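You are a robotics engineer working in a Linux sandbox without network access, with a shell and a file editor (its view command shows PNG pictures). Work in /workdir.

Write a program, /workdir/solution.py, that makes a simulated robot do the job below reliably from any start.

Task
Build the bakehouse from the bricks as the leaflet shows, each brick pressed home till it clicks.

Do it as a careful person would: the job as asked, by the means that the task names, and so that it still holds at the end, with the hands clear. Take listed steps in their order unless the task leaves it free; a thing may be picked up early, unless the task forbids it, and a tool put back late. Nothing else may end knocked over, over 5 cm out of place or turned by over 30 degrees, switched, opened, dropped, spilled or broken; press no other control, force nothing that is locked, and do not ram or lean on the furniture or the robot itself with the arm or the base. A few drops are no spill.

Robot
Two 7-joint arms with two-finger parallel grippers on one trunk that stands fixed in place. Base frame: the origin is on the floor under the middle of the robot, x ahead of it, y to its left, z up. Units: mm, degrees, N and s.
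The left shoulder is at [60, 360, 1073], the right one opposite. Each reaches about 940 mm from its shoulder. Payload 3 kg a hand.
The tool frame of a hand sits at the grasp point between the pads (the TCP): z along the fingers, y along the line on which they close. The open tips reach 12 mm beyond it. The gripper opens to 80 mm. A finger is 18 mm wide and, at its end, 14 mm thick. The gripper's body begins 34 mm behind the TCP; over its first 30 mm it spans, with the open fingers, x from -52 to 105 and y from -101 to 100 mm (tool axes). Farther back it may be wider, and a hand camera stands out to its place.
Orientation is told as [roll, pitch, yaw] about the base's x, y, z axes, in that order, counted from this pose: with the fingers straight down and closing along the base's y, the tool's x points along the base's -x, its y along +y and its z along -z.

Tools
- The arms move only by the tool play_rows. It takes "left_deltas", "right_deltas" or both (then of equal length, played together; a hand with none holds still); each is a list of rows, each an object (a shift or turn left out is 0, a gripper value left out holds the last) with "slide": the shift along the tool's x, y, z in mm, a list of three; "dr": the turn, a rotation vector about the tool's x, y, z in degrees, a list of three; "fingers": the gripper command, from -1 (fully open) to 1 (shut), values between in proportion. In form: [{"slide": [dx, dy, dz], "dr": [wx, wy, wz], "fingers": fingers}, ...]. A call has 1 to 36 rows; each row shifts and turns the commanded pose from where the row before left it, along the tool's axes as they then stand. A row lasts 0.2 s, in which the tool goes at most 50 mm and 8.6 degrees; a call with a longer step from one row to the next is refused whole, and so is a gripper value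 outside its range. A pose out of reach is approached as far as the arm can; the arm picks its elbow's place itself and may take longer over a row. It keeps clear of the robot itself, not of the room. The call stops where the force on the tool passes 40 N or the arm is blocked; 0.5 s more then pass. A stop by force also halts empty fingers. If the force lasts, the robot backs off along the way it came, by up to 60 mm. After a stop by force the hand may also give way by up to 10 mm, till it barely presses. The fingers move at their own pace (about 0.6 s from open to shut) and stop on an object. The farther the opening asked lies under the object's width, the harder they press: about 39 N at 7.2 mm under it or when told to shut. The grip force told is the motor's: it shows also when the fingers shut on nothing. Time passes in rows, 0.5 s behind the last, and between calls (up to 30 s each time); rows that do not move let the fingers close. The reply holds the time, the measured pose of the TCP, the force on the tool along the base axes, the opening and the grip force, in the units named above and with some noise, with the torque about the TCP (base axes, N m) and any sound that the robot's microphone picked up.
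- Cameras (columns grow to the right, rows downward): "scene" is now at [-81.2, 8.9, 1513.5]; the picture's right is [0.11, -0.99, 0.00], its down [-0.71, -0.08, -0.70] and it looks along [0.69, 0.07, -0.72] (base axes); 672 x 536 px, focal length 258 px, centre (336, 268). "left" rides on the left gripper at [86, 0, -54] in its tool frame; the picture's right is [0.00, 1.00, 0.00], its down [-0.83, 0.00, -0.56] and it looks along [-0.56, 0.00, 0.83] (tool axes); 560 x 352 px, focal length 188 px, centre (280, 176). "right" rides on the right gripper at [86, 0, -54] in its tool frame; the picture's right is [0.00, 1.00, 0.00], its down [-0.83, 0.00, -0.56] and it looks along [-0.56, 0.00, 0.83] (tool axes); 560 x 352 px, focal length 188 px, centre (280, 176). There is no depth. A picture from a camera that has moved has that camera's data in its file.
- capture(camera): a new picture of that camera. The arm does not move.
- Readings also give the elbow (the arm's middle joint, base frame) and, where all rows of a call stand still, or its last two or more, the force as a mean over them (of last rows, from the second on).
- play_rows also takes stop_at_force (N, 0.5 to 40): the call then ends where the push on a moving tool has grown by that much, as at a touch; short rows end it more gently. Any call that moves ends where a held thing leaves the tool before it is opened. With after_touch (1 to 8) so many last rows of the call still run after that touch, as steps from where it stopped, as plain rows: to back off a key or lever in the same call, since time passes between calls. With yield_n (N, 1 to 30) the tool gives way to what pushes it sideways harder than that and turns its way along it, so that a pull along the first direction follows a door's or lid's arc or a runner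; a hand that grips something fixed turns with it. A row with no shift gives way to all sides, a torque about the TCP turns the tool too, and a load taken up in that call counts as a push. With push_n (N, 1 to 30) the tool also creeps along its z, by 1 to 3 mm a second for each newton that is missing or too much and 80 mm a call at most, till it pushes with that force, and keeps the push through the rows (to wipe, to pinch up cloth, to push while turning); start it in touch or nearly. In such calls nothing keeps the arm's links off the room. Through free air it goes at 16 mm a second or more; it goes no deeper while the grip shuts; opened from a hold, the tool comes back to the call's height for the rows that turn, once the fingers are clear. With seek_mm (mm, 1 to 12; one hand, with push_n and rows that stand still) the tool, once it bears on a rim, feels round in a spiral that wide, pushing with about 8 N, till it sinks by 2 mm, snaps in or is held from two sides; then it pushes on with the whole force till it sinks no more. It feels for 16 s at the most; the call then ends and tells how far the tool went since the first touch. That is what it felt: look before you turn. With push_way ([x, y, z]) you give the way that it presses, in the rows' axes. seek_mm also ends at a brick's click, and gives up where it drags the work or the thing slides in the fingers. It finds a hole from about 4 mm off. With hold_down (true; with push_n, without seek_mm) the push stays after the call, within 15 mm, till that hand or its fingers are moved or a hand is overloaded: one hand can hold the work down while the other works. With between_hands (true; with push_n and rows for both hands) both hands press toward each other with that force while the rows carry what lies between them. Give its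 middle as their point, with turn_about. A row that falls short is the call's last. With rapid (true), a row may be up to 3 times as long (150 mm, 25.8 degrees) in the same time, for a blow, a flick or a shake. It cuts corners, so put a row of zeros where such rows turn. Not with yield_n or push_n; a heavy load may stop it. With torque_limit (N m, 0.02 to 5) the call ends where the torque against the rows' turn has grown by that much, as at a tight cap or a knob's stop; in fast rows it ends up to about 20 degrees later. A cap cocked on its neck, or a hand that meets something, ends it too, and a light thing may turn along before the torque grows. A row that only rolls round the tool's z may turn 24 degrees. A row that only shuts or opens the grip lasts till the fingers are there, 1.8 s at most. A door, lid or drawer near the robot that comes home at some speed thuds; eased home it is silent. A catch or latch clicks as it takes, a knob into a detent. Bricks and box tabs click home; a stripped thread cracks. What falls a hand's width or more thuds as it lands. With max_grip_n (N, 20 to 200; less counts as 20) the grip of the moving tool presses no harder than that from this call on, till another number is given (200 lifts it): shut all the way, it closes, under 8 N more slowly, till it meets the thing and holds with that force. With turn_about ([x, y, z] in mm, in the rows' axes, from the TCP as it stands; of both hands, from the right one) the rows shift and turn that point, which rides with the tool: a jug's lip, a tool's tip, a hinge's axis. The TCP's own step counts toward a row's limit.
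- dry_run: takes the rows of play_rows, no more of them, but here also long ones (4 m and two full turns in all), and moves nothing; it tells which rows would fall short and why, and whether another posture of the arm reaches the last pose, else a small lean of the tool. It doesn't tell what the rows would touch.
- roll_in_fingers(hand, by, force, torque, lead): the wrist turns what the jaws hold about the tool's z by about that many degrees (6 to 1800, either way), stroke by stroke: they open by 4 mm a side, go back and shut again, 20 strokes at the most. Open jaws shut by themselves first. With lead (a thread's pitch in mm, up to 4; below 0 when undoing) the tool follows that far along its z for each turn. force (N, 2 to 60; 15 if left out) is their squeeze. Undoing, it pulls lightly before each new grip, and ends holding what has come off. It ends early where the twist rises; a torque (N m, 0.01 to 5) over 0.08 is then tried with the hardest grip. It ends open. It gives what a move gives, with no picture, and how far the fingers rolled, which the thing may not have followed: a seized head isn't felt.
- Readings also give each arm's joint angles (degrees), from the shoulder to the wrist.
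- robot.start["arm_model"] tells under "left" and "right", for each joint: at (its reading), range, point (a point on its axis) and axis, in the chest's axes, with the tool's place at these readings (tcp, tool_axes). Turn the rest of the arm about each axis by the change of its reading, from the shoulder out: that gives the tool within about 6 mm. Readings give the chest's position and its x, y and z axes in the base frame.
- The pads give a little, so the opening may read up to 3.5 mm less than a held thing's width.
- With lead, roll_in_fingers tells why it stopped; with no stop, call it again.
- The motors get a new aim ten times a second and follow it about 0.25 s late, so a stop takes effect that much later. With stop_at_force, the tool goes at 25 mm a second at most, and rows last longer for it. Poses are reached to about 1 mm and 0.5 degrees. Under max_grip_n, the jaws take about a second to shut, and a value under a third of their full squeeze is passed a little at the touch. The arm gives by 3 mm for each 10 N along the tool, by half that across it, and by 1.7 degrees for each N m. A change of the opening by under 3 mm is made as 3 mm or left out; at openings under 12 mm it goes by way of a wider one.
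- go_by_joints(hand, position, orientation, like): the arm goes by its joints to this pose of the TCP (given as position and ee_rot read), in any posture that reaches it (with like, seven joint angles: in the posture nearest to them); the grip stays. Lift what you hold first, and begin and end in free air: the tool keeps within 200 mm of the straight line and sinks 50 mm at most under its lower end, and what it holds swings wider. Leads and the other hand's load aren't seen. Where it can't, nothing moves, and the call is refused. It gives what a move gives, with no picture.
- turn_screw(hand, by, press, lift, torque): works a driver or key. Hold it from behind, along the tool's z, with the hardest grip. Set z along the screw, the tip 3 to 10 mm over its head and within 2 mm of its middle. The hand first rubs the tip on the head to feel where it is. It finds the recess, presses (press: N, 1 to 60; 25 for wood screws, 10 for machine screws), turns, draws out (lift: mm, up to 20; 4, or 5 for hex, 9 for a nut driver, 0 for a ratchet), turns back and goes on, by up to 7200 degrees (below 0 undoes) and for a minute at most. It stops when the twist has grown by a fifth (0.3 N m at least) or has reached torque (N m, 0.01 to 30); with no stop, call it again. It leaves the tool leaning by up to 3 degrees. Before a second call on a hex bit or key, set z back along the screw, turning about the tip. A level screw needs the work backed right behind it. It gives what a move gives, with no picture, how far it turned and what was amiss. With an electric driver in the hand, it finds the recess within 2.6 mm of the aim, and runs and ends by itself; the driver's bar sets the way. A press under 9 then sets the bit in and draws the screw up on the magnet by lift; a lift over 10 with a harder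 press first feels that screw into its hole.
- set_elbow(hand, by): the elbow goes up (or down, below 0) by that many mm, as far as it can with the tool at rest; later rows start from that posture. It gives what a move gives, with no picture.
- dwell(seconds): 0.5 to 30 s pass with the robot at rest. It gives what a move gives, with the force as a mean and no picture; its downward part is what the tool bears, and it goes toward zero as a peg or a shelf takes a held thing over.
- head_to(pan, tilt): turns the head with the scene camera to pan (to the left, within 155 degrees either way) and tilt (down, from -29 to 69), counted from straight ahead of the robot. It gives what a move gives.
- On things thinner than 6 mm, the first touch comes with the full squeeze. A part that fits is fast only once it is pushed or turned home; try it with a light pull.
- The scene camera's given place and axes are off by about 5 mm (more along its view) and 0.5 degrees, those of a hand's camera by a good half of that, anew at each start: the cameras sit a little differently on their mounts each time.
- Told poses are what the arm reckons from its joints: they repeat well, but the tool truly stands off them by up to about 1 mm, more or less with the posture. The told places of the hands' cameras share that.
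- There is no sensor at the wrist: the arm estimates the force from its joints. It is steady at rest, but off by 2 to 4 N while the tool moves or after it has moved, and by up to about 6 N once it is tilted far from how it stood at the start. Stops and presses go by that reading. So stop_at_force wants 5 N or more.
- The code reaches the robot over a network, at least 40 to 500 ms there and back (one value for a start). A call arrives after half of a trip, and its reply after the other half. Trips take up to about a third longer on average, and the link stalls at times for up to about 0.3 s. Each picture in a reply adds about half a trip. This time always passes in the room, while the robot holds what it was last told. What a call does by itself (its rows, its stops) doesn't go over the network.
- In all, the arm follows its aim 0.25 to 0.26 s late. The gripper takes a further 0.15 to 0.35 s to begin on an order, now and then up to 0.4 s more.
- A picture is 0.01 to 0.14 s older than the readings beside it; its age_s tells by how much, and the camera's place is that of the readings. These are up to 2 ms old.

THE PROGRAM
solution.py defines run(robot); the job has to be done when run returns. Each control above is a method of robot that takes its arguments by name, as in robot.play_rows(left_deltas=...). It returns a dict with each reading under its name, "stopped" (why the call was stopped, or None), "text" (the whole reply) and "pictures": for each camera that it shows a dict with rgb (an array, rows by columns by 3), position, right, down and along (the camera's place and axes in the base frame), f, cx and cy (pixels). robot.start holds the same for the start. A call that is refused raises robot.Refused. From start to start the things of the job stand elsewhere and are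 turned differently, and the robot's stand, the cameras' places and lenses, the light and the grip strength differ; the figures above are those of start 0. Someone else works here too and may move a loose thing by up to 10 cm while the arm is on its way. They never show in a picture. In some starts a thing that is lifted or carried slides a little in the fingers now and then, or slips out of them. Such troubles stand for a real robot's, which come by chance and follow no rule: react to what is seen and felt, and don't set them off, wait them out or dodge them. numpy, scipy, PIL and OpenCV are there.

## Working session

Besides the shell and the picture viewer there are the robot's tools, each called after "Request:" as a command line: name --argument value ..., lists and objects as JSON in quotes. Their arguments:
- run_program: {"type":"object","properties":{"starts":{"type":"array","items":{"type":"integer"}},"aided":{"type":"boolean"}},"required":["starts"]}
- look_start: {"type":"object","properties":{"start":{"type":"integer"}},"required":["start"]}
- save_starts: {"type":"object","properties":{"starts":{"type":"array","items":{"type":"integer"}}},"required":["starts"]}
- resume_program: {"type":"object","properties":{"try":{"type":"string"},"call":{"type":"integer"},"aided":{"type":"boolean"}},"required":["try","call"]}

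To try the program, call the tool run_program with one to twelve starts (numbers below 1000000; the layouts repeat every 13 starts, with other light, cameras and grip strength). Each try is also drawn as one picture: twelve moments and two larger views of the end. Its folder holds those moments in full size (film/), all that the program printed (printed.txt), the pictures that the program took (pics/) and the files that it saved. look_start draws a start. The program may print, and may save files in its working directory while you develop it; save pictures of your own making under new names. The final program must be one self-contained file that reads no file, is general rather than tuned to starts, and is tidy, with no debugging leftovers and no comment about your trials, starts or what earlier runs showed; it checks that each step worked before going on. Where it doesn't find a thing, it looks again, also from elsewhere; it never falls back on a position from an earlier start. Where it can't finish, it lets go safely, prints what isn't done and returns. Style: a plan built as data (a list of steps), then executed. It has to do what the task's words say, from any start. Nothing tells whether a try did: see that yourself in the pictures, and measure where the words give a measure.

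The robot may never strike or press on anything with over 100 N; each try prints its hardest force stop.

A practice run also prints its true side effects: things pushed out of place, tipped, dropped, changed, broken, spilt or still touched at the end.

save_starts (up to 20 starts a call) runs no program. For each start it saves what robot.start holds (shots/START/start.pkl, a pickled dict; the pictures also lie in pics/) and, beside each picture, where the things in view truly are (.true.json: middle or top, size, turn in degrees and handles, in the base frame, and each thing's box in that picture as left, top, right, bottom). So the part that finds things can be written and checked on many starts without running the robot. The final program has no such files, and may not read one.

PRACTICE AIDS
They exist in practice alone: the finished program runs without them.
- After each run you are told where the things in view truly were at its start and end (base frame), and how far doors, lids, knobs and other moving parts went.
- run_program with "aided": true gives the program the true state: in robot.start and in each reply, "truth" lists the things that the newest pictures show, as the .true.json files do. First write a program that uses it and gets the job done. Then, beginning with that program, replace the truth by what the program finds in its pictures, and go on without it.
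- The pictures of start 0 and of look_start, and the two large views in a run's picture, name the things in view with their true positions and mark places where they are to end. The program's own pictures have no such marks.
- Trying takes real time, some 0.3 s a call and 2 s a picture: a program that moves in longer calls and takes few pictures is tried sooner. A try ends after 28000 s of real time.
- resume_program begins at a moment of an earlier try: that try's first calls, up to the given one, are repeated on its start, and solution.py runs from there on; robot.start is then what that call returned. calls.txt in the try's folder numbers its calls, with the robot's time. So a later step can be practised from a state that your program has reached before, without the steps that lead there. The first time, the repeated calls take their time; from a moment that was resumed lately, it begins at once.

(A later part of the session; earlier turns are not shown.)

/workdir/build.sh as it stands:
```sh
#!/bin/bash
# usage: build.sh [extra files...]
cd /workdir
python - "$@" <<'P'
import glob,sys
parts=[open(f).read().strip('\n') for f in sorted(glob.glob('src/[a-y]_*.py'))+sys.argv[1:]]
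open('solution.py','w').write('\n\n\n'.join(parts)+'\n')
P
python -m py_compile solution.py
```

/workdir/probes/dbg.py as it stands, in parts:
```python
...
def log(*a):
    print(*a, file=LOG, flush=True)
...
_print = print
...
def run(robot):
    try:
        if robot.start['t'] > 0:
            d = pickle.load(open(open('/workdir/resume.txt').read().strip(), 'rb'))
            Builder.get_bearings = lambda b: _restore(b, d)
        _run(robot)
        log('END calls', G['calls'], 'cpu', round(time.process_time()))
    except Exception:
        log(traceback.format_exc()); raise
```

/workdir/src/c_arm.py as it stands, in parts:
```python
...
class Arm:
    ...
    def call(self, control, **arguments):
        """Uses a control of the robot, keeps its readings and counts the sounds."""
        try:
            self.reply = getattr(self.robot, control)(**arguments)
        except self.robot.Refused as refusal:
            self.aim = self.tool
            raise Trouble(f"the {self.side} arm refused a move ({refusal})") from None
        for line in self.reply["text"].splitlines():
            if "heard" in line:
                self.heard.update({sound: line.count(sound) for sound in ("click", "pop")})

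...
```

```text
truly, at the start (base frame, mm): green base plate middle [715.0, 6.0, 745.0], turned -6.0 degrees; orange two-by-two building plate middle [669.0, 259.0, 745.0], turned 178.0 degrees; grey two-by-two brick middle [628.0, -456.0, 752.0], turned -81.0 degrees; grey two-by-two brick middle [730.0, -133.0, 752.0], turned -87.0 degrees; white two-by-six arch brick middle [619.0, 354.0, 752.0], turned -90.0 degrees; white two-by-two brick middle [722.0, -220.0, 752.0], turned -178.0 degrees; white two-by-two brick middle [787.0, 298.0, 752.0], turned 47.0 degrees; brown two-by-eight building plate middle [821.0, 155.0, 745.0], turned 164.0 degrees; red two-by-two brick middle [877.0, -172.0, 752.0], turned -152.0 degrees; red two-by-three sloped brick middle [855.0, -241.0, 752.0], turned 144.0 degrees; red two-by-three sloped brick middle [925.0, -285.0, 752.0], turned -97.0 degrees; black two-by-two brick middle [647.0, -334.0, 752.0], turned 69.0 degrees; brown two-by-two brick middle [612.0, 202.0, 752.0], turned -44.0 degrees; yellow two-by-two sloped brick middle [934.0, -492.0, 752.0], turned 133.0 degrees; white round brick middle [583.0, -1.0, 752.0], turned 141.0 degrees
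truly, at the end (base frame, mm): green base plate middle [715.0, 6.0, 745.0], turned -6.0 degrees; orange two-by-two building plate middle [669.0, 259.0, 745.0], turned 178.0 degrees; grey two-by-two brick middle [628.0, -456.0, 752.0], turned -81.0 degrees; grey two-by-two brick middle [730.0, -133.0, 752.0], turned -87.0 degrees; white two-by-six arch brick middle [619.0, 354.0, 752.0], turned -90.0 degrees; white two-by-two brick middle [722.0, -220.0, 752.0], turned -178.0 degrees; white two-by-two brick middle [787.0, 298.0, 752.0], turned 47.0 degrees; brown two-by-eight building plate middle [821.0, 155.0, 745.0], turned 164.0 degrees; red two-by-two brick middle [877.0, -172.0, 752.0], turned -152.0 degrees; red two-by-three sloped brick middle [855.0, -241.0, 752.0], turned 144.0 degrees; red two-by-three sloped brick middle [925.0, -285.0, 752.0], turned -97.0 degrees; black two-by-two brick middle [647.0, -334.0, 752.0], turned 69.0 degrees; brown two-by-two brick middle [612.0, 202.0, 752.0], turned -44.0 degrees; yellow two-by-two sloped brick middle [934.0, -492.0, 752.0], turned 133.0 degrees; white round brick middle [583.0, -1.0, 752.0], turned 141.0 degrees
Traceback (most recent call last):
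  File "solution.py", line 1875, in run
    _run(robot)
    ~~~~^^^^^^^
  File "solution.py", line 1758, in run
    if builder.persist(builder.get_bearings):
       ~~~~~~~~~~~~~~~^^^^^^^^^^^^^^^^^^^^^^
  File "solution.py", line 1748, in persist
    action(*arguments)
    ~~~~~~^^^^^^^^^^^^
  File "solution.py", line 1822, in g
    r = f(*a, **k)
  File "solution.py", line 1399, in get_bearings
    views += [(view, arm) for view in self.survey(arm)]
                                      ~~~~~~~~~~~^^^^^
  File "solution.py", line 1384, in survey
    views.append(self.look_down(arm, (x, arm.sign * (y + spread))))
                 ~~~~~~~~~~~~~~^^^^^^^^^^^^^^^^^^^^^^^^^^^^^^^^^^^
  File "solution.py", line 1376, in look_down
    return arm.look()
           ~~~~~~~~^^
  File "solution.py", line 1786, in _look
    v = _look0(self)
  File "solution.py", line 831, in look
    return View(self.reply["pictures"][self.side], self.mount, self.width)
                                                               ^^^^^^^^^^
  File "solution.py", line 688, in width
    return self.reply[self.side + "_width"]
           ~~~~~~~~~~^^^^^^^^^^^^^^^^^^^^^^
KeyError: 'left_width'

start 4: the program crashed; ended at 10 s after 4 calls; force stops 0; side effects: none; picture: runs/022_start4/film.png
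truly, at the start (base frame, mm): green base plate middle [829.0, 22.0, 745.0], turned 178.0 degrees; orange two-by-two building plate middle [694.0, 166.0, 745.0], turned 158.0 degrees; grey two-by-two brick middle [837.0, -356.0, 752.0], turned -84.0 degrees; grey two-by-two brick middle [751.0, -163.0, 752.0], turned 7.0 degrees; white two-by-six arch brick middle [711.0, 376.0, 752.0], turned -107.0 degrees; white two-by-two brick middle [678.0, 29.0, 752.0], turned -42.0 degrees; white two-by-two brick middle [757.0, 145.0, 752.0], turned 32.0 degrees; brown two-by-eight building plate middle [883.0, 362.0, 745.0], turned -31.0 degrees; red two-by-two brick middle [597.0, -86.0, 752.0], turned 153.0 degrees; red two-by-three sloped brick middle [782.0, -102.0, 752.0], turned 133.0 degrees; red two-by-three sloped brick middle [672.0, -220.0, 752.0], turned 155.0 degrees; black two-by-two brick middle [748.0, -407.0, 752.0], turned -19.0 degrees; brown two-by-two brick middle [668.0, -59.0, 752.0], turned 14.0 degrees; yellow two-by-two sloped brick middle [686.0, -346.0, 752.0], turned 46.0 degrees; white round brick middle [611.0, 166.0, 752.0], turned -23.0 degrees
truly, at the end (base frame, mm): green base plate middle [829.0, 22.0, 745.0], turned 178.0 degrees; orange two-by-two building plate middle [694.0, 166.0, 745.0], turned 158.0 degrees; grey two-by-two brick middle [837.0, -356.0, 752.0], turned -84.0 degrees; grey two-by-two brick middle [751.0, -163.0, 752.0], turned 7.0 degrees; white two-by-six arch brick middle [711.0, 376.0, 752.0], turned -107.0 degrees; white two-by-two brick middle [678.0, 29.0, 752.0], turned -42.0 degrees; white two-by-two brick middle [757.0, 145.0, 752.0], turned 32.0 degrees; brown two-by-eight building plate middle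 [883.0, 362.0, 745.0], turned -31.0 degrees; red two-by-two brick middle [597.0, -86.0, 752.0], turned 153.0 degrees; red two-by-three sloped brick middle [782.0, -102.0, 752.0], turned 133.0 degrees; red two-by-three sloped brick middle [672.0, -220.0, 752.0], turned 155.0 degrees; black two-by-two brick middle [748.0, -407.0, 752.0], turned -19.0 degrees; brown two-by-two brick middle [668.0, -59.0, 752.0], turned 14.0 degrees; yellow two-by-two sloped brick middle [686.0, -346.0, 752.0], turned 46.0 degrees; white round brick middle [611.0, 166.0, 752.0], turned -23.0 degrees
Traceback (most recent call last):
  File "solution.py", line 1875, in run
    _run(robot)
    ~~~~^^^^^^^
  File "solution.py", line 1758, in run
    if builder.persist(builder.get_bearings):
       ~~~~~~~~~~~~~~~^^^^^^^^^^^^^^^^^^^^^^
  File "solution.py", line 1748, in persist
    action(*arguments)
    ~~~~~~^^^^^^^^^^^^
  File "solution.py", line 1822, in g
    r = f(*a, **k)
  File "solution.py", line 1394, in get_bearings
    self.table.height = self.find_table(views)
                        ~~~~~~~~~~~~~~~^^^^^^^
  File "solution.py", line 1415, in find_table
    views.append((arm.look(), arm))
                  ~~~~~~~~^^
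  File "solution.py", line 1786, in _look
    v = _look0(self)
  File "solution.py", line 831, in look
    return View(self.reply["pictures"][self.side], self.mount, self.width)
                                                               ^^^^^^^^^^
  File "solution.py", line 688, in width
    return self.reply[self.side + "_width"]
           ~~~~~~~~~~^^^^^^^^^^^^^^^^^^^^^^
KeyError: 'left_width'

start 5: the program crashed; ended at 11 s after 4 calls; force stops 0; side effects: none; picture: runs/022_start5/film.png
truly, at the start (base frame, mm): green base plate middle [780.0, 56.0, 745.0], turned 99.0 degrees; orange two-by-two building plate middle [632.0, 403.0, 745.0], turned -156.0 degrees; grey two-by-two brick middle [759.0, -250.0, 752.0], turned 58.0 degrees; grey two-by-two brick middle [759.0, -74.0, 752.0], turned 80.0 degrees; white two-by-six arch brick middle [614.0, 223.0, 752.0], turned 129.0 degrees; white two-by-two brick middle [690.0, -165.0, 752.0], turned 6.0 degrees; white two-by-two brick middle [768.0, 498.0, 752.0], turned 110.0 degrees; brown two-by-eight building plate middle [752.0, 285.0, 745.0], turned -165.0 degrees; red two-by-two brick middle [885.0, -116.0, 752.0], turned 146.0 degrees; red two-by-three sloped brick middle [628.0, -181.0, 752.0], turned -156.0 degrees; red two-by-three sloped brick middle [668.0, -4.0, 752.0], turned -42.0 degrees; black two-by-two brick middle [646.0, -292.0, 752.0], turned 172.0 degrees; brown two-by-two brick middle [706.0, 205.0, 752.0], turned -157.0 degrees; yellow two-by-two sloped brick middle [601.0, -99.0, 752.0], turned 65.0 degrees; white round brick middle [626.0, 82.0, 752.0], turned -172.0 degrees
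truly, at the end (base frame, mm): green base plate middle [780.0, 56.0, 745.0], turned 99.0 degrees; orange two-by-two building plate middle [632.0, 403.0, 745.0], turned -156.0 degrees; grey two-by-two brick middle [759.0, -250.0, 752.0], turned 58.0 degrees; grey two-by-two brick middle [759.0, -74.0, 752.0], turned 80.0 degrees; white two-by-six arch brick middle [614.0, 223.0, 752.0], turned 129.0 degrees; white two-by-two brick middle [690.0, -165.0, 752.0], turned 6.0 degrees; white two-by-two brick middle [768.0, 498.0, 752.0], turned 110.0 degrees; brown two-by-eight building plate middle [752.0, 285.0, 745.0], turned -165.0 degrees; red two-by-two brick middle [885.0, -116.0, 752.0], turned 146.0 degrees; red two-by-three sloped brick middle [628.0, -181.0, 752.0], turned -156.0 degrees; red two-by-three sloped brick middle [668.0, -4.0, 752.0], turned -42.0 degrees; black two-by-two brick middle [646.0, -292.0, 752.0], turned 172.0 degrees; brown two-by-two brick middle [706.0, 205.0, 752.0], turned -157.0 degrees; yellow two-by-two sloped brick middle [601.0, -99.0, 752.0], turned 65.0 degrees; white round brick middle [626.0, 82.0, 752.0], turned -172.0 degrees; brick leaflet middle [1062.0, 51.0, 873.0], turned -79.0 degrees
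Traceback (most recent call last):
  File "solution.py", line 1875, in run
    _run(robot)
    ~~~~^^^^^^^
  File "solution.py", line 1758, in run
    if builder.persist(builder.get_bearings):
       ~~~~~~~~~~~~~~~^^^^^^^^^^^^^^^^^^^^^^
  File "solution.py", line 1748, in persist
    action(*arguments)
    ~~~~~~^^^^^^^^^^^^
  File "solution.py", line 1822, in g
    r = f(*a, **k)
  File "solution.py", line 1394, in get_bearings
    self.table.height = self.find_table(views)
                        ~~~~~~~~~~~~~~~^^^^^^^
  File "solution.py", line 1415, in find_table
    views.append((arm.look(), arm))
                  ~~~~~~~~^^
  File "solution.py", line 1786, in _look
    v = _look0(self)
  File "solution.py", line 831, in look
    return View(self.reply["pictures"][self.side], self.mount, self.width)
                                                               ^^^^^^^^^^
  File "solution.py", line 688, in width
    return self.reply[self.side + "_width"]
           ~~~~~~~~~~^^^^^^^^^^^^^^^^^^^^^^
KeyError: 'left_width'

start 6: the program crashed; ended at 15 s after 4 calls; force stops 0; side effects: none; picture: runs/022_start6/film.png
truly, at the start (base frame, mm): green base plate middle [842.0, -20.0, 745.0], turned -46.0 degrees; orange two-by-two building plate middle [587.0, 161.0, 745.0], turned -74.0 degrees; grey two-by-two brick middle [688.0, -9.0, 752.0], turned -145.0 degrees; grey two-by-two brick middle [606.0, 87.0, 752.0], turned -68.0 degrees; white two-by-six arch brick middle [715.0, 186.0, 752.0], turned 96.0 degrees; white two-by-two brick middle [685.0, -218.0, 752.0], turned -176.0 degrees; white two-by-two brick middle [656.0, 143.0, 752.0], turned 162.0 degrees; brown two-by-eight building plate middle [824.0, 214.0, 745.0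], turned -143.0 degrees; red two-by-two brick middle [819.0, -372.0, 752.0], turned 155.0 degrees; red two-by-three sloped brick middle [618.0, -109.0, 752.0], turned 18.0 degrees; red two-by-three sloped brick middle [610.0, -39.0, 752.0], turned -97.0 degrees; black two-by-two brick middle [710.0, -135.0, 752.0], turned -29.0 degrees; brown two-by-two brick middle [717.0, 393.0, 752.0], turned -102.0 degrees; yellow two-by-two sloped brick middle [676.0, -387.0, 752.0], turned -152.0 degrees; white round brick middle [766.0, 117.0, 752.0], turned -82.0 degrees
truly, at the end (base frame, mm): green base plate middle [842.0, -20.0, 745.0], turned -46.0 degrees; orange two-by-two building plate middle [587.0, 161.0, 745.0], turned -74.0 degrees; grey two-by-two brick middle [688.0, -9.0, 752.0], turned -145.0 degrees; grey two-by-two brick middle [606.0, 87.0, 752.0], turned -68.0 degrees; white two-by-six arch brick middle [715.0, 186.0, 752.0], turned 96.0 degrees; white two-by-two brick middle [685.0, -218.0, 752.0], turned -176.0 degrees; white two-by-two brick middle [656.0, 143.0, 752.0], turned 162.0 degrees; brown two-by-eight building plate middle [824.0, 214.0, 745.0], turned -143.0 degrees; red two-by-two brick middle [819.0, -372.0, 752.0], turned 155.0 degrees; red two-by-three sloped brick middle [618.0, -109.0, 752.0], turned 18.0 degrees; red two-by-three sloped brick middle [610.0, -39.0, 752.0], turned -97.0 degrees; black two-by-two brick middle [710.0, -135.0, 752.0], turned -29.0 degrees; brown two-by-two brick middle [717.0, 393.0, 752.0], turned -102.0 degrees; yellow two-by-two sloped brick middle [676.0, -387.0, 752.0], turned -152.0 degrees; white round brick middle [766.0, 117.0, 752.0], turned -82.0 degrees
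Traceback (most recent call last):
  File "solution.py", line 1875, in run
    _run(robot)
    ~~~~^^^^^^^
  File "solution.py", line 1758, in run
    if builder.persist(builder.get_bearings):
       ~~~~~~~~~~~~~~~^^^^^^^^^^^^^^^^^^^^^^
  File "solution.py", line 1748, in persist
    action(*arguments)
    ~~~~~~^^^^^^^^^^^^
  File "solution.py", line 1822, in g
    r = f(*a, **k)
  File "solution.py", line 1399, in get_bearings
    views += [(view, arm) for view in self.survey(arm)]
                                      ~~~~~~~~~~~^^^^^
  File "solution.py", line 1384, in survey
    views.append(self.look_down(arm, (x, arm.sign * (y + spread))))
                 ~~~~~~~~~~~~~~^^^^^^^^^^^^^^^^^^^^^^^^^^^^^^^^^^^
  File "solution.py", line 1376, in look_down
    return arm.look()
           ~~~~~~~~^^
  File "solution.py", line 1786, in _look
    v = _look0(self)
  File "solution.py", line 831, in look
    return View(self.reply["pictures"][self.side], self.mount, self.width)
                                                               ^^^^^^^^^^
  File "solution.py", line 688, in width
    return self.reply[self.side + "_width"]
           ~~~~~~~~~~^^^^^^^^^^^^^^^^^^^^^^
KeyError: 'left_width'

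start 7: the program crashed; ended at 10 s after 4 calls; force stops 0; side effects: none; picture: runs/022_start7/film.png
truly, at the start (base frame, mm): green base plate middle [800.0, 67.0, 745.0], turned 8.0 degrees; orange two-by-two building plate middle [629.0, -95.0, 745.0], turned 36.0 degrees; grey two-by-two brick middle [785.0, -42.0, 752.0], turned 177.0 degrees; grey two-by-two brick middle [675.0, -18.0, 752.0], turned -178.0 degrees; white two-by-six arch brick middle [770.0, 209.0, 752.0], turned 26.0 degrees; white two-by-two brick middle [811.0, -415.0, 752.0], turned 148.0 degrees; white two-by-two brick middle [624.0, 298.0, 752.0], turned -159.0 degrees; brown two-by-eight building plate middle [643.0, 480.0, 745.0], turned 149.0 degrees; red two-by-two brick middle [729.0, -153.0, 752.0], turned -163.0 degrees; red two-by-three sloped brick middle [699.0, -329.0, 752.0], turned -151.0 degrees; red two-by-three sloped brick middle [615.0, 56.0, 752.0], turned -172.0 degrees; black two-by-two brick middle [923.0, -196.0, 752.0], turned -108.0 degrees; brown two-by-two brick middle [862.0, 304.0, 752.0], turned 170.0 degrees; yellow two-by-two sloped brick middle [612.0, -20.0, 752.0], turned -172.0 degrees; white round brick middle [579.0, 245.0, 752.0], turned 117.0 degrees
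truly, at the end (base frame, mm): green base plate middle [800.0, 67.0, 745.0], turned 8.0 degrees; orange two-by-two building plate middle [629.0, -95.0, 745.0], turned 36.0 degrees; grey two-by-two brick middle [785.0, -42.0, 752.0], turned 177.0 degrees; grey two-by-two brick middle [675.0, -18.0, 752.0], turned -178.0 degrees; white two-by-six arch brick middle [770.0, 209.0, 752.0], turned 26.0 degrees; white two-by-two brick middle [811.0, -415.0, 752.0], turned 148.0 degrees; white two-by-two brick middle [624.0, 298.0, 752.0], turned -159.0 degrees; brown two-by-eight building plate middle [643.0, 480.0, 745.0], turned 149.0 degrees; red two-by-two brick middle [729.0, -153.0, 752.0], turned -163.0 degrees; red two-by-three sloped brick middle [699.0, -329.0, 752.0], turned -151.0 degrees; red two-by-three sloped brick middle [615.0, 56.0, 752.0], turned -172.0 degrees; black two-by-two brick middle [923.0, -196.0, 752.0], turned -108.0 degrees; brown two-by-two brick middle [862.0, 304.0, 752.0], turned 170.0 degrees; yellow two-by-two sloped brick middle [612.0, -20.0, 752.0], turned -172.0 degrees; white round brick middle [579.0, 245.0, 752.0], turned 117.0 degrees
Traceback (most recent call last):
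  File "solution.py", line 1875, in run
    _run(robot)
    ~~~~^^^^^^^
  File "solution.py", line 1758, in run
    if builder.persist(builder.get_bearings):
       ~~~~~~~~~~~~~~~^^^^^^^^^^^^^^^^^^^^^^
  File "solution.py", line 1748, in persist
    action(*arguments)
    ~~~~~~^^^^^^^^^^^^
  File "solution.py", line 1822, in g
    r = f(*a, **k)
  File "solution.py", line 1394, in get_bearings
    self.table.height = self.find_table(views)
                        ~~~~~~~~~~~~~~~^^^^^^^
  File "solution.py", line 1415, in find_table
    views.append((arm.look(), arm))
                  ~~~~~~~~^^
  File "solution.py", line 1786, in _look
    v = _look0(self)
  File "solution.py", line 831, in look
    return View(self.reply["pictures"][self.side], self.mount, self.width)
                                                               ^^^^^^^^^^
  File "solution.py", line 688, in width
    return self.reply[self.side + "_width"]
           ~~~~~~~~~~^^^^^^^^^^^^^^^^^^^^^^
KeyError: 'left_width'

start 8: the program crashed; ended at 14 s after 4 calls; force stops 0; side effects: none; picture: runs/022_start8/film.png
truly, at the start (base frame, mm): green base plate middle [820.0, 190.0, 745.0], turned -174.0 degrees; orange two-by-two building plate middle [773.0, -35.0, 745.0], turned -166.0 degrees; grey two-by-two brick middle [844.0, -19.0, 752.0], turned -93.0 degrees; grey two-by-two brick middle [809.0, -305.0, 752.0], turned 44.0 degrees; white two-by-six arch brick middle [716.0, 393.0, 752.0], turned 86.0 degrees; white two-by-two brick middle [740.0, 46.0, 752.0], turned 101.0 degrees; white two-by-two brick middle [670.0, 280.0, 752.0], turned -146.0 degrees; brown two-by-eight building plate middle [630.0, 392.0, 745.0], turned -108.0 degrees; red two-by-two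 brick middle [809.0, -226.0, 752.0], turned 79.0 degrees; red two-by-three sloped brick middle [696.0, -251.0, 752.0], turned -122.0 degrees; red two-by-three sloped brick middle [611.0, -166.0, 752.0], turned -151.0 degrees; black two-by-two brick middle [879.0, 39.0, 752.0], turned -58.0 degrees; brown two-by-two brick middle [657.0, 178.0, 752.0], turned -162.0 degrees; yellow two-by-two sloped brick middle [792.0, -104.0, 752.0], turned -39.0 degrees; white round brick middle [887.0, 390.0, 752.0], turned -136.0 degrees
truly, at the end (base frame, mm): green base plate middle [820.0, 190.0, 745.0], turned -174.0 degrees; orange two-by-two building plate middle [773.0, -35.0, 745.0], turned -166.0 degrees; grey two-by-two brick middle [844.0, -19.0, 752.0], turned -93.0 degrees; grey two-by-two brick middle [809.0, -305.0, 752.0], turned 44.0 degrees; white two-by-six arch brick middle [716.0, 393.0, 752.0], turned 86.0 degrees; white two-by-two brick middle [740.0, 46.0, 752.0], turned 101.0 degrees; white two-by-two brick middle [670.0, 280.0, 752.0], turned -146.0 degrees; brown two-by-eight building plate middle [630.0, 392.0, 745.0], turned -108.0 degrees; red two-by-two brick middle [809.0, -226.0, 752.0], turned 79.0 degrees; red two-by-three sloped brick middle [696.0, -251.0, 752.0], turned -122.0 degrees; red two-by-three sloped brick middle [611.0, -166.0, 752.0], turned -151.0 degrees; black two-by-two brick middle [879.0, 39.0, 752.0], turned -58.0 degrees; brown two-by-two brick middle [657.0, 178.0, 752.0], turned -162.0 degrees; yellow two-by-two sloped brick middle [792.0, -104.0, 752.0], turned -39.0 degrees; white round brick middle [887.0, 390.0, 752.0], turned -136.0 degrees
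Traceback (most recent call last):
  File "solution.py", line 1875, in run
    _run(robot)
    ~~~~^^^^^^^
  File "solution.py", line 1758, in run
    if builder.persist(builder.get_bearings):
       ~~~~~~~~~~~~~~~^^^^^^^^^^^^^^^^^^^^^^
  File "solution.py", line 1748, in persist
    action(*arguments)
    ~~~~~~^^^^^^^^^^^^
  File "solution.py", line 1822, in g
    r = f(*a, **k)
  File "solution.py", line 1399, in get_bearings
    views += [(view, arm) for view in self.survey(arm)]
                                      ~~~~~~~~~~~^^^^^
  File "solution.py", line 1384, in survey
    views.append(self.look_down(arm, (x, arm.sign * (y + spread))))
                 ~~~~~~~~~~~~~~^^^^^^^^^^^^^^^^^^^^^^^^^^^^^^^^^^^
  File "solution.py", line 1376, in look_down
    return arm.look()
           ~~~~~~~~^^
  File "solution.py", line 1786, in _look
    v = _look0(self)
  File "solution.py", line 831, in look
    return View(self.reply["pictures"][self.side], self.mount, self.width)
                                                               ^^^^^^^^^^
  File "solution.py", line 688, in width
    return self.reply[self.side + "_width"]
           ~~~~~~~~~~^^^^^^^^^^^^^^^^^^^^^^
KeyError: 'left_width'

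start 10: the program crashed; ended at 14 s after 4 calls; force stops 0; side effects: none; picture: runs/022_start10/film.png
truly, at the start (base frame, mm): green base plate middle [797.0, 141.0, 745.0], turned -26.0 degrees; orange two-by-two building plate middle [620.0, 339.0, 745.0], turned -104.0 degrees; grey two-by-two brick middle [859.0, -395.0, 752.0], turned 80.0 degrees; grey two-by-two brick middle [813.0, -36.0, 752.0], turned -142.0 degrees; white two-by-six arch brick middle [754.0, -155.0, 752.0], turned 104.0 degrees; white two-by-two brick middle [673.0, -25.0, 752.0], turned -83.0 degrees; white two-by-two brick middle [665.0, 245.0, 752.0], turned -7.0 degrees; brown two-by-eight building plate middle [775.0, 345.0, 745.0], turned -7.0 degrees; red two-by-two brick middle [668.0, -232.0, 752.0], turned -131.0 degrees; red two-by-three sloped brick middle [605.0, 115.0, 752.0], turned 112.0 degrees; red two-by-three sloped brick middle [731.0, -354.0, 752.0], turned -80.0 degrees; black two-by-two brick middle [886.0, -44.0, 752.0], turned 74.0 degrees; brown two-by-two brick middle [598.0, 44.0, 752.0], turned -174.0 degrees; yellow two-by-two sloped brick middle [852.0, -264.0, 752.0], turned -26.0 degrees; white round brick middle [620.0, -70.0, 752.0], turned -102.0 degrees
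truly, at the end (base frame, mm): green base plate middle [797.0, 141.0, 745.0], turned -26.0 degrees; orange two-by-two building plate middle [620.0, 339.0, 745.0], turned -104.0 degrees; grey two-by-two brick middle [859.0, -395.0, 752.0], turned 80.0 degrees; grey two-by-two brick middle [813.0, -36.0, 752.0], turned -142.0 degrees; white two-by-six arch brick middle [754.0, -155.0, 752.0], turned 104.0 degrees; white two-by-two brick middle [673.0, -25.0, 752.0], turned -83.0 degrees; white two-by-two brick middle [665.0, 245.0, 752.0], turned -7.0 degrees; brown two-by-eight building plate middle [775.0, 345.0, 745.0], turned -7.0 degrees; red two-by-two brick middle [668.0, -232.0, 752.0], turned -131.0 degrees; red two-by-three sloped brick middle [605.0, 115.0, 752.0], turned 112.0 degrees; red two-by-three sloped brick middle [731.0, -354.0, 752.0], turned -80.0 degrees; black two-by-two brick middle [886.0, -44.0, 752.0], turned 74.0 degrees; brown two-by-two brick middle [598.0, 44.0, 752.0], turned -174.0 degrees; yellow two-by-two sloped brick middle [852.0, -264.0, 752.0], turned -26.0 degrees; white round brick middle [620.0, -70.0, 752.0], turned -102.0 degrees
Traceback (most recent call last):
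  File "solution.py", line 1875, in run
    _run(robot)
    ~~~~^^^^^^^
  File "solution.py", line 1758, in run
    if builder.persist(builder.get_bearings):
       ~~~~~~~~~~~~~~~^^^^^^^^^^^^^^^^^^^^^^
  File "solution.py", line 1748, in persist
    action(*arguments)
    ~~~~~~^^^^^^^^^^^^
  File "solution.py", line 1822, in g
    r = f(*a, **k)
  File "solution.py", line 1399, in get_bearings
    views += [(view, arm) for view in self.survey(arm)]
                                      ~~~~~~~~~~~^^^^^
  File "solution.py", line 1384, in survey
    views.append(self.look_down(arm, (x, arm.sign * (y + spread))))
                 ~~~~~~~~~~~~~~^^^^^^^^^^^^^^^^^^^^^^^^^^^^^^^^^^^
  File "solution.py", line 1376, in look_down
    return arm.look()
           ~~~~~~~~^^
  File "solution.py", line 1786, in _look
    v = _look0(self)
  File "solution.py", line 831, in look
    return View(self.reply["pictures"][self.side], self.mount, self.width)
                                                               ^^^^^^^^^^
  File "solution.py", line 688, in width
    return self.reply[self.side + "_width"]
           ~~~~~~~~~~^^^^^^^^^^^^^^^^^^^^^^
KeyError: 'left_width'

start 11: the program crashed; ended at 10 s after 4 calls; force stops 0; side effects: none; picture: runs/022_start11/film.png
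truly, at the start (base frame, mm): green base plate middle [800.0, -92.0, 745.0], turned 136.0 degrees; orange two-by-two building plate middle [788.0, 176.0, 745.0], turned 21.0 degrees; grey two-by-two brick middle [658.0, -24.0, 752.0], turned 164.0 degrees; grey two-by-two brick middle [656.0, -105.0, 752.0], turned -80.0 degrees; white two-by-six arch brick middle [803.0, 434.0, 752.0], turned 31.0 degrees; white two-by-two brick middle [692.0, -384.0, 752.0], turned -48.0 degrees; white two-by-two brick middle [737.0, 41.0, 752.0], turned -56.0 degrees; brown two-by-eight building plate middle [626.0, 174.0, 745.0], turned -97.0 degrees; red two-by-two brick middle [733.0, -322.0, 752.0], turned 131.0 degrees; red two-by-three sloped brick middle [595.0, -130.0, 752.0], turned 12.0 degrees; red two-by-three sloped brick middle [850.0, -318.0, 752.0], turned -14.0 degrees; black two-by-two brick middle [743.0, -229.0, 752.0], turned -60.0 degrees; brown two-by-two brick middle [634.0, 361.0, 752.0], turned 4.0 degrees; yellow two-by-two sloped brick middle [665.0, -262.0, 752.0], turned -47.0 degrees; white round brick middle [770.0, 279.0, 752.0], turned -31.0 degrees
truly, at the end (base frame, mm): green base plate middle [800.0, -92.0, 745.0], turned 136.0 degrees; orange two-by-two building plate middle [788.0, 176.0, 745.0], turned 21.0 degrees; grey two-by-two brick middle [658.0, -24.0, 752.0], turned 164.0 degrees; grey two-by-two brick middle [656.0, -105.0, 752.0], turned -80.0 degrees; white two-by-six arch brick middle [803.0, 434.0, 752.0], turned 31.0 degrees; white two-by-two brick middle [692.0, -384.0, 752.0], turned -48.0 degrees; white two-by-two brick middle [737.0, 41.0, 752.0], turned -56.0 degrees; brown two-by-eight building plate middle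 [626.0, 174.0, 745.0], turned -97.0 degrees; red two-by-two brick middle [733.0, -322.0, 752.0], turned 131.0 degrees; red two-by-three sloped brick middle [595.0, -130.0, 752.0], turned 12.0 degrees; red two-by-three sloped brick middle [850.0, -318.0, 752.0], turned -14.0 degrees; black two-by-two brick middle [743.0, -229.0, 752.0], turned -60.0 degrees; brown two-by-two brick middle [634.0, 361.0, 752.0], turned 4.0 degrees; yellow two-by-two sloped brick middle [665.0, -262.0, 752.0], turned -47.0 degrees; white round brick middle [770.0, 279.0, 752.0], turned -31.0 degrees
Traceback (most recent call last):
  File "solution.py", line 1875, in run
    _run(robot)
    ~~~~^^^^^^^
  File "solution.py", line 1758, in run
    if builder.persist(builder.get_bearings):
       ~~~~~~~~~~~~~~~^^^^^^^^^^^^^^^^^^^^^^
  File "solution.py", line 1748, in persist
    action(*arguments)
    ~~~~~~^^^^^^^^^^^^
  File "solution.py", line 1822, in g
    r = f(*a, **k)
  File "solution.py", line 1394, in get_bearings
    self.table.height = self.find_table(views)
                        ~~~~~~~~~~~~~~~^^^^^^^
  File "solution.py", line 1415, in find_table
    views.append((arm.look(), arm))
                  ~~~~~~~~^^
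  File "solution.py", line 1786, in _look
    v = _look0(self)
  File "solution.py", line 831, in look
    return View(self.reply["pictures"][self.side], self.mount, self.width)
                                                               ^^^^^^^^^^
  File "solution.py", line 688, in width
    return self.reply[self.side + "_width"]
           ~~~~~~~~~~^^^^^^^^^^^^^^^^^^^^^^
KeyError: 'left_width'

start 12: the program crashed; ended at 15 s after 4 calls; force stops 0; side effects: none; picture: runs/022_start12/film.png
truly, at the start (base frame, mm): green base plate middle [871.0, 118.0, 745.0], turned 123.0 degrees; orange two-by-two building plate middle [807.0, 526.0, 745.0], turned 18.0 degrees; grey two-by-two brick middle [656.0, -116.0, 752.0], turned -38.0 degrees; grey two-by-two brick middle [740.0, -309.0, 752.0], turned 176.0 degrees; white two-by-six arch brick middle [848.0, -53.0, 752.0], turned 24.0 degrees; white two-by-two brick middle [738.0, -219.0, 752.0], turned 101.0 degrees; white two-by-two brick middle [694.0, 290.0, 752.0], turned -2.0 degrees; brown two-by-eight building plate middle [633.0, 165.0, 745.0], turned 91.0 degrees; red two-by-two brick middle [747.0, -118.0, 752.0], turned 87.0 degrees; red two-by-three sloped brick middle [696.0, -44.0, 752.0], turned 135.0 degrees; red two-by-three sloped brick middle [680.0, -269.0, 752.0], turned 97.0 degrees; black two-by-two brick middle [750.0, 117.0, 752.0], turned 150.0 degrees; brown two-by-two brick middle [690.0, 186.0, 752.0], turned -119.0 degrees; yellow two-by-two sloped brick middle [592.0, -258.0, 752.0], turned 165.0 degrees; white round brick middle [837.0, 275.0, 752.0], turned 12.0 degrees
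truly, at the end (base frame, mm): green base plate middle [871.0, 118.0, 745.0], turned 123.0 degrees; orange two-by-two building plate middle [807.0, 526.0, 745.0], turned 18.0 degrees; grey two-by-two brick middle [656.0, -116.0, 752.0], turned -38.0 degrees; grey two-by-two brick middle [740.0, -309.0, 752.0], turned 176.0 degrees; white two-by-six arch brick middle [848.0, -53.0, 752.0], turned 24.0 degrees; white two-by-two brick middle [738.0, -219.0, 752.0], turned 101.0 degrees; white two-by-two brick middle [694.0, 290.0, 752.0], turned -2.0 degrees; brown two-by-eight building plate middle [633.0, 165.0, 745.0], turned 91.0 degrees; red two-by-two brick middle [747.0, -118.0, 752.0], turned 87.0 degrees; red two-by-three sloped brick middle [696.0, -44.0, 752.0], turned 135.0 degrees; red two-by-three sloped brick middle [680.0, -269.0, 752.0], turned 97.0 degrees; black two-by-two brick middle [750.0, 117.0, 752.0], turned 150.0 degrees; brown two-by-two brick middle [690.0, 186.0, 752.0], turned -119.0 degrees; yellow two-by-two sloped brick middle [592.0, -258.0, 752.0], turned 165.0 degrees; white round brick middle [837.0, 275.0, 752.0], turned 12.0 degrees
Traceback (most recent call last):
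  File "solution.py", line 1875, in run
    _run(robot)
    ~~~~^^^^^^^
  File "solution.py", line 1758, in run
    if builder.persist(builder.get_bearings):
       ~~~~~~~~~~~~~~~^^^^^^^^^^^^^^^^^^^^^^
  File "solution.py", line 1748, in persist
    action(*arguments)
    ~~~~~~^^^^^^^^^^^^
  File "solution.py", line 1822, in g
    r = f(*a, **k)
  File "solution.py", line 1399, in get_bearings
    views += [(view, arm) for view in self.survey(arm)]
                                      ~~~~~~~~~~~^^^^^
  File "solution.py", line 1384, in survey
    views.append(self.look_down(arm, (x, arm.sign * (y + spread))))
                 ~~~~~~~~~~~~~~^^^^^^^^^^^^^^^^^^^^^^^^^^^^^^^^^^^
  File "solution.py", line 1376, in look_down
    return arm.look()
           ~~~~~~~~^^
  File "solution.py", line 1786, in _look
    v = _look0(self)
  File "solution.py", line 831, in look
    return View(self.reply["pictures"][self.side], self.mount, self.width)
                                                               ^^^^^^^^^^
  File "solution.py", line 688, in width
    return self.reply[self.side + "_width"]
           ~~~~~~~~~~^^^^^^^^^^^^^^^^^^^^^^
KeyError: 'left_width'
```

```bash
cd /workdir && python - <<'P'
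p='src/c_arm.py'; s=open(p).read()
s=s.replace("self.reply = getattr(self.robot, control)(**arguments)","self.reply = {**self.reply, **getattr(self.robot, control)(**arguments)}")
open(p,'w').write(s)
p='probes/dbg.py'; s=open(p).read()
s=s.replace("log(traceback.format_exc()); raise","log(traceback.format_exc()); _print('CRASH', traceback.format_exc().splitlines()[-1])")
open(p,'w').write(s)
P
rm -rf runs/022_*; echo 'del PLAN[3:]' > probes/short.py; ./build.sh probes/dbg.py probes/short.py
```

```text
(no output)
```

Request:
run_program --starts '[0]' --aided true

```text
start 0: the program ran to its end; ended at 406 s after 181 calls; force stops 0; side effects: none; picture: runs/023_start0/film.png
truly, at the start (base frame, mm): green base plate middle [746.0, -206.0, 745.0], turned 83.0 degrees; orange two-by-two building plate middle [667.0, 221.0, 745.0], turned 88.0 degrees; grey two-by-two brick middle [850.0, -334.0, 752.0], turned 168.0 degrees; grey two-by-two brick middle [645.0, -71.0, 752.0], turned -35.0 degrees; white two-by-six arch brick middle [768.0, -23.0, 752.0], turned -157.0 degrees; white two-by-two brick middle [650.0, -327.0, 752.0], turned -71.0 degrees; white two-by-two brick middle [610.0, 193.0, 752.0], turned -96.0 degrees; brown two-by-eight building plate middle [642.0, 342.0, 745.0], turned -133.0 degrees; red two-by-two brick middle [777.0, -386.0, 752.0], turned -54.0 degrees; red two-by-three sloped brick middle [905.0, -138.0, 752.0], turned -146.0 degrees; red two-by-three sloped brick middle [647.0, -1.0, 752.0], turned 46.0 degrees; black two-by-two brick middle [714.0, -327.0, 752.0], turned -91.0 degrees; brown two-by-two brick middle [804.0, 329.0, 752.0], turned -118.0 degrees; yellow two-by-two sloped brick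 middle [613.0, -233.0, 752.0], turned 36.0 degrees; white round brick middle [671.0, 133.0, 752.0], turned 126.0 degrees
truly, at the end (base frame, mm): green base plate middle [749.0, -205.0, 745.0], turned 83.0 degrees; orange two-by-two building plate middle [731.0, -219.0, 752.0], turned 173.0 degrees; grey two-by-two brick middle [735.0, -187.0, 758.0], turned 173.0 degrees; grey two-by-two brick middle [727.0, -250.0, 758.0], turned -7.0 degrees; white two-by-six arch brick middle [768.0, -23.0, 752.0], turned -157.0 degrees; white two-by-two brick middle [650.0, -327.0, 752.0], turned -71.0 degrees; white two-by-two brick middle [610.0, 193.0, 752.0], turned -96.0 degrees; brown two-by-eight building plate middle [642.0, 342.0, 745.0], turned -133.0 degrees; red two-by-two brick middle [777.0, -386.0, 752.0], turned -54.0 degrees; red two-by-three sloped brick middle [905.0, -138.0, 752.0], turned -146.0 degrees; red two-by-three sloped brick middle [647.0, -1.0, 752.0], turned 46.0 degrees; black two-by-two brick middle [714.0, -327.0, 752.0], turned -91.0 degrees; brown two-by-two brick middle [804.0, 329.0, 752.0], turned -118.0 degrees; yellow two-by-two sloped brick middle [613.0, -233.0, 752.0], turned 36.0 degrees; white round brick middle [671.0, 133.0, 752.0], turned 126.0 degrees
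```

```bash
cd /workdir && grep -v '^  look\|measure' runs/023_start0/log.txt | cut -c1-200
```

```text
   call go_by_joints left [640.4 480.1 972.6] None
   call go_by_joints right [ 640.2 -480.8  973.4] None
  mount [ 2.01 -0.17 -4.44 -0.01  0.15  0.04] target [666.52 221.56 738.64   0.     0.    -2.46] discord 0.81 6
   play c22 l 9 {'stop_at_force': 7} at [666.3 221.5 762.7] off [ 0.09  0.21 -9.96 -0.    0.1   0.05] F [-0.4, -0.6, 2.2] w 0.0 stopped in row 6 (left hand): the force on the tool changed by as much 
  TOUCH left orange plate 739.6 seen 738.64
  mount [ 1.96  0.47 -5.33  0.09  0.16  0.04] target [666.51 221.49 739.58   0.     0.    -2.47] discord 0.84 6
  mount [-0.35  2.78 -0.8   0.14  0.03  0.07] target [ 714.25 -326.28  742.8     0.      0.     -0.57] discord 1.84 6
  mount [-0.1   2.17  3.26  0.07 -0.07 -0.03] target [ 745.32 -205.47  741.36    0.      0.     83.45] discord 1.27 6
   play c65 r 9 {'stop_at_force': 7} at [ 746.3 -204.6  762.9] off [ 0.73  1.09 -7.44  0.1  -0.1  -0.13] F [-1.1, 1.6, 0.5] w 0.0 stopped in row 8 (right hand): the force on the tool changed by as muc
  TOUCH right green base plate 739.8 seen 741.36
  mount [-0.13  1.06  4.5  -0.08 -0.06 -0.02] target [ 745.46 -205.51  739.83    0.      0.     83.45] discord 1.32 6
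MAP 739.7 [('grey brick', [851.0, -333.0], 1.0), ('brown brick', [804.0, 329.0], 1.0), ('red brick', [778.0, -386.0], 1.0), ('black brick', [715.0, -327.0], 0.68), ('white round brick', [670.0, 132.0]
STATE c69 built 0 next orange plate
   play c70 r 25  at [ 636.8 -480.8  972.1] off [ 3.01  1.24  1.    0.3  -0.2   0.3 ] F [-1.8, 3.2, 0.2] w 0.0  
  examine orange plate -> orange plate [667.1  221.62 738.92   0.     0.    -2.41] 0.32 | orange two-by-two building [667.0, 221.0, 745.0] 88.0
PERFORM Carry left orange plate [667.1  221.62  -2.41] tilt 0 [615.   120.    -2.41]
   play c75 l 9 {'stop_at_force': 7} at [666.9 221.3 754.3] off [ 0.18 -0.33  0.6   0.1  -0.1  -0.01] F [-0.7, 0.1, 0.9] w 40.0  
   play c76 l 1 {'max_grip_n': 200} at [667.  221.2 754.4] off [ 0.08 -0.42  0.5   0.1  -0.1  -0.01] F [-0.7, 0.2, 0.9] w 30.7  
  load [ 0.05 -0.   -0.    0.    0.   -0.15] 0.55
   play c81 l 10 {'stop_at_force': 7} at [615.5 120.  754.4] off [-0.63  0.02 -1.5   0.1   0.    0.15] F [0.7, 0.8, 5.7] w 30.7  
   play c82 l 1 {'max_grip_n': 20} at [615.5 120.3 754.5] off [-0.62  0.32 -1.6   0.    0.    0.15] F [0.0, -1.2, 5.9] w 31.0  
   play c83 l 1 {'max_grip_n': 20} at [615.5 120.4 754.4] off [-0.61  0.42 -1.5   0.    0.    0.15] F [0.8, -0.4, 1.7] w 40.9  
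STATE c84 built 0 next orange plate
   play c86 r 24  at [614.2 120.6 813.3] off [ 0.82  0.57 -3.4  -0.1   0.3  -0.01] F [-0.5, 3.0, 0.9] w 40.0  
  examine orange plate -> orange plate [614.44 120.61 740.79   0.     0.    -2.13] 0.3 | orange two-by-two building [615.0, 120.0, 745.0] 88.0
PERFORM Carry right orange plate [614.44 120.61  -2.13] tilt 0 step
   play c90 r 9 {'stop_at_force': 7} at [614.4 120.1 754.9] off [ 0.02 -0.51  0.   -0.2  -0.2   0.27] F [-1.4, 1.8, 0.6] w 40.0  
   play c91 r 1 {'max_grip_n': 200} at [614.4 120.1 755. ] off [ 0.02 -0.51 -0.1  -0.2  -0.2   0.27] F [-1.4, 1.9, 0.5] w 30.7  
  load [ 0.7  -0.01  0.    0.   -0.    0.26] 0.53
  load [ 0.64 -0.03  0.   -0.   -0.    0.22] 0.47
  seat: part off [ 0.61  0.65 32.2  -0.1   0.1  -0.3 ]
   play c97 r 8 {'stop_at_force': 7} at [ 728.7 -219.6  769.4] off [-0.28  0.34 -0.5   0.1   0.1   0.3 ] F [-2.1, 1.7, 1.9] w 30.7  
  load [ 0.56 -0.01 -0.    0.    0.    0.36] 0.44
  seat: part off [ 0.19  0.35  8.   -0.1   0.1  -0.12]
  settled [-0.35 -0.01 -0.5  -0.   -0.2  -0.32]
   bear c104 r 8  at [ 729.1 -220.   763. ] off [-1.22 -2.45 -8.61  0.04  0.04  0.51] F [0.7, 1.9, 14.6] w 30.7  
   bear c105 r 5  at [ 729.1 -220.   763. ] off [ -2.03  -4.3  -14.67   0.04   0.04   0.51] F [2.2, 3.3, 23.8] w 30.6  
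   bear c106 r 3  at [ 729.1 -220.   763. ] off [ -2.03  -4.29 -14.67   0.04  -0.06   0.51] F [2.2, 3.1, 23.6] w 30.6  
   bear c107 r 9  at [ 728.8 -219.9  763. ] off [-0.29  0.13  0.33 -0.06  0.14  0.51] F [-1.3, 2.2, 0.8] w 30.7  
  PUSHED gap 1.6 clicked False orange plate tool off home [ 0.07  0.25 -1.6   0.    0.2   0.32]
   play c108 r 1 {'max_grip_n': 20} at [ 728.8 -219.9  763. ] off [-0.29  0.13  0.33 -0.06  0.14  0.51] F [-1.2, 2.2, 0.7] w 31.0  
   play c109 r 1 {'max_grip_n': 20} at [ 728.8 -219.8  763. ] off [-0.39  0.14  0.33 -0.06  0.14  0.51] F [-1.3, 1.9, 0.6] w 40.9  
 PRESS right [-16.   16.   29.5]
   play c114 r 6 {'stop_at_force': 7} at [ 727.7 -219.2  773.9] off [0.43 0.71 0.8  0.   0.   0.01] F [-2.1, 1.2, 0.5] w 0.0  
   bear c115 r 8  at [ 728.3 -219.1  769.4] off [-0.71 -2.12 -6.74  0.5  -0.1   0.01] F [-1.6, 0.3, 11.2] w 0.0  ['heard: click']
   bear c116 r 6  at [ 728.3 -219.1  769.5] off [0.26 0.12 0.7  0.   0.   0.01] F [-3.7, 1.8, 0.8] w 0.0  
  PUSHED gap 0.3 clicked True bare
STATE c117 built 1 next grey brick
  examine grey brick -> grey brick [643.77 -71.21 741.28   0.     0.   -34.7 ] 0.34 | grey two-by-two brick [645.0, -71.0, 752.0] -35.0
PERFORM Carry right grey brick [643.77 -71.21 -34.7 ] tilt 0 step
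   play c121 r 9 {'stop_at_force': 7} at [644.1 -71.2 759.6] off [-0.2  -0.26 -0.9  -0.2   0.   -0.2 ] F [-0.8, 2.8, 1.5] w 40.0  
   play c122 r 1 {'max_grip_n': 200} at [644.1 -71.3 759.5] off [-0.11 -0.32 -0.8  -0.2   0.   -0.2 ] F [-0.7, 2.8, 1.4] w 30.7  
  load [ 0.65  0.02 -0.    0.   -0.    0.03] 0.56
  load [ 0.71 -0.04 -0.   -0.   -0.    0.18] 0.55
  seat: part off [-2.03  0.1  33.1  -0.2  -0.    0.29]
   play c128 r 8 {'stop_at_force': 7} at [ 725.3 -252.4  772.8] off [-0.48  0.08  0.6  -0.1   0.1   0.21] F [0.3, 1.1, 1.8] w 30.7  
  load [ 0.67 -0.   -0.   -0.   -0.    0.21] 0.52
  seat: part off [-1.21 -0.11  6.9   0.1   0.1  -0.16]
  settled [0.13 0.1  0.1  0.   0.1  0.04]
   bear c133 r 9  at [ 725.7 -251.3  765.9] off [-1.1  -2.29 -6.97  0.04 -0.    0.19] F [0.8, 1.6, 13.2] w 30.7  ['heard: click']
   bear c134 r 6  at [ 725.8 -251.3  765.9] off [-0.22 -0.09  0.27 -0.26 -0.    0.19] F [-0.3, 2.0, 2.6] w 30.7  
  PUSHED gap -0.0 clicked True grey brick tool off home [ 0.02 -0.51  0.   -0.   -0.1  -0.04]
   play c135 r 1 {'max_grip_n': 20} at [ 725.7 -251.3  765.9] off [-0.21  0.01  0.27 -0.26 -0.    0.19] F [-0.2, 2.3, 0.2] w 31.0  
   play c136 r 1 {'max_grip_n': 20} at [ 725.7 -251.3  765.9] off [-0.21  0.01  0.27 -0.26 -0.    0.19] F [0.0, 2.2, 0.1] w 41.0  
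STATE c137 built 2 next grey brick
  examine grey brick -> grey brick [ 849.3  -334.95  741.29    0.      0.    -11.27] 0.36 | grey two-by-two brick [850.0, -334.0, 752.0] 168.0
PERFORM Carry right grey brick [ 849.3  -334.95  -11.27] tilt 0 step
   play c141 r 8 {'stop_at_force': 7} at [ 849.  -334.9  758.9] off [ 0.01  0.3  -0.2  -0.2  -0.    0.13] F [-0.6, -0.1, 0.6] w 41.0  
   play c142 r 1 {'max_grip_n': 200} at [ 849.1 -334.9  759. ] off [-0.01  0.2  -0.3  -0.2  -0.    0.13] F [-0.5, 0.0, 0.6] w 30.8  
  load [ 1.12  0.11  0.    0.   -0.    0.27] 0.52
  load [ 1.02 -0.    0.    0.    0.    0.19] 0.56
  seat: part off [ 1.63  0.86 31.8   0.2   0.3  -0.18]
   play c148 r 8 {'stop_at_force': 7} at [ 734.4 -185.9  772.8] off [-0.28 -0.51  0.1   0.1  -0.2  -0.32] F [-1.1, 3.8, 0.8] w 30.8  
  load [ 0.9   0.01 -0.    0.   -0.    0.31] 0.55
  seat: part off [ 1.89 -0.55  7.4  -0.1  -0.2   0.41]
  settled [ 0.41 -0.33 -0.6  -0.1   0.1   0.01]
   bear c155 r 8  at [ 733.9 -186.8  769.4] off [ -1.96  -3.01 -11.36   0.42  -0.2    0.03] F [-2.3, 2.5, 18.7] w 30.8  
   bear c156 r 4  at [ 733.9 -186.6  769.1] off [ -3.02  -4.75 -14.86   0.72  -0.2    0.13] F [1.0, 2.8, 24.1] w 30.8  
   bear c157 r 3  at [ 733.8 -186.6  769.1] off [ -3.01  -4.64 -15.16   0.72  -0.2    0.13] F [0.9, 2.8, 24.0] w 30.8  
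   bear c158 r 9  at [ 733.4 -186.9  769. ] off [-0.75 -0.32  0.23  0.12 -0.3   0.03] F [-1.5, 2.1, -0.1] w 30.8  
  PUSHED gap 3.6 clicked False grey brick tool off home [-0.71  0.36 -3.6   0.1  -0.1  -0.01]
  settled [-0.22  0.23  0.3   0.1  -0.    0.01]
   bear c165 r 9  at [ 734.4 -186.3  769.1] off [ -1.84  -2.9  -11.84   0.68  -0.36  -0.04] F [-3.7, 2.3, 18.4] w 30.8  
   bear c166 r 4  at [ 734.3 -186.3  769.1] off [ -2.68  -4.54 -15.94   0.88  -0.26  -0.04] F [-1.8, 2.0, 26.2] w 30.8  
   bear c167 r 3  at [ 734.3 -186.2  769.1] off [ -2.78  -4.52 -15.95   0.88  -0.26  -0.04] F [-2.0, 2.0, 26.1] w 30.8  
   bear c168 r 9  at [ 734.3 -186.1  769.2] off [-0.95 -0.61 -0.74  0.18 -0.06  0.06] F [-1.3, 3.4, 2.0] w 30.8  
  PUSHED gap 3.8 clicked False grey brick tool off home [-1.62 -0.44 -3.8  -0.1   0.   -0.01]
  settled [ 0.27 -0.59  0.1   0.   -0.    0.01]
   bear c175 r 9  at [ 733.6 -188.3  765.1] off [-1.67 -3.13 -7.57  0.58 -0.35  0.02] F [2.0, 3.1, 12.7] w 30.8  
   bear c176 r 6  at [ 733.6 -188.4  764.8] off [ -2.43  -4.92 -15.34   0.58  -0.66  -0.08] F [-0.4, 2.0, 26.0] w 30.8  ['heard: click']
   bear c177 r 9  at [ 734.4 -188.   765.2] off [-0.99 -1.7  -0.79  0.38 -0.35  0.02] F [1.5, 2.9, 4.8] w 30.8  
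  PUSHED gap -0.2 clicked True grey brick tool off home [ 0.26 -0.77  0.2   0.2  -0.3  -0.01]
   play c178 r 1 {'max_grip_n': 20} at [ 734.4 -188.   765.5] off [-0.99 -1.7  -1.09  0.08 -0.35  0.02] F [0.3, 2.7, 2.0] w 31.1  
   play c179 r 1 {'max_grip_n': 20} at [ 734.2 -187.9  764.5] off [-1.07 -1.49 -0.09  0.18  0.15  0.02] F [-1.7, 3.0, 0.9] w 41.0  
END calls 181 cpu 55
```

```bash
cd /workdir && ./build.sh probes/dbg.py
```

```text
(no output)
```

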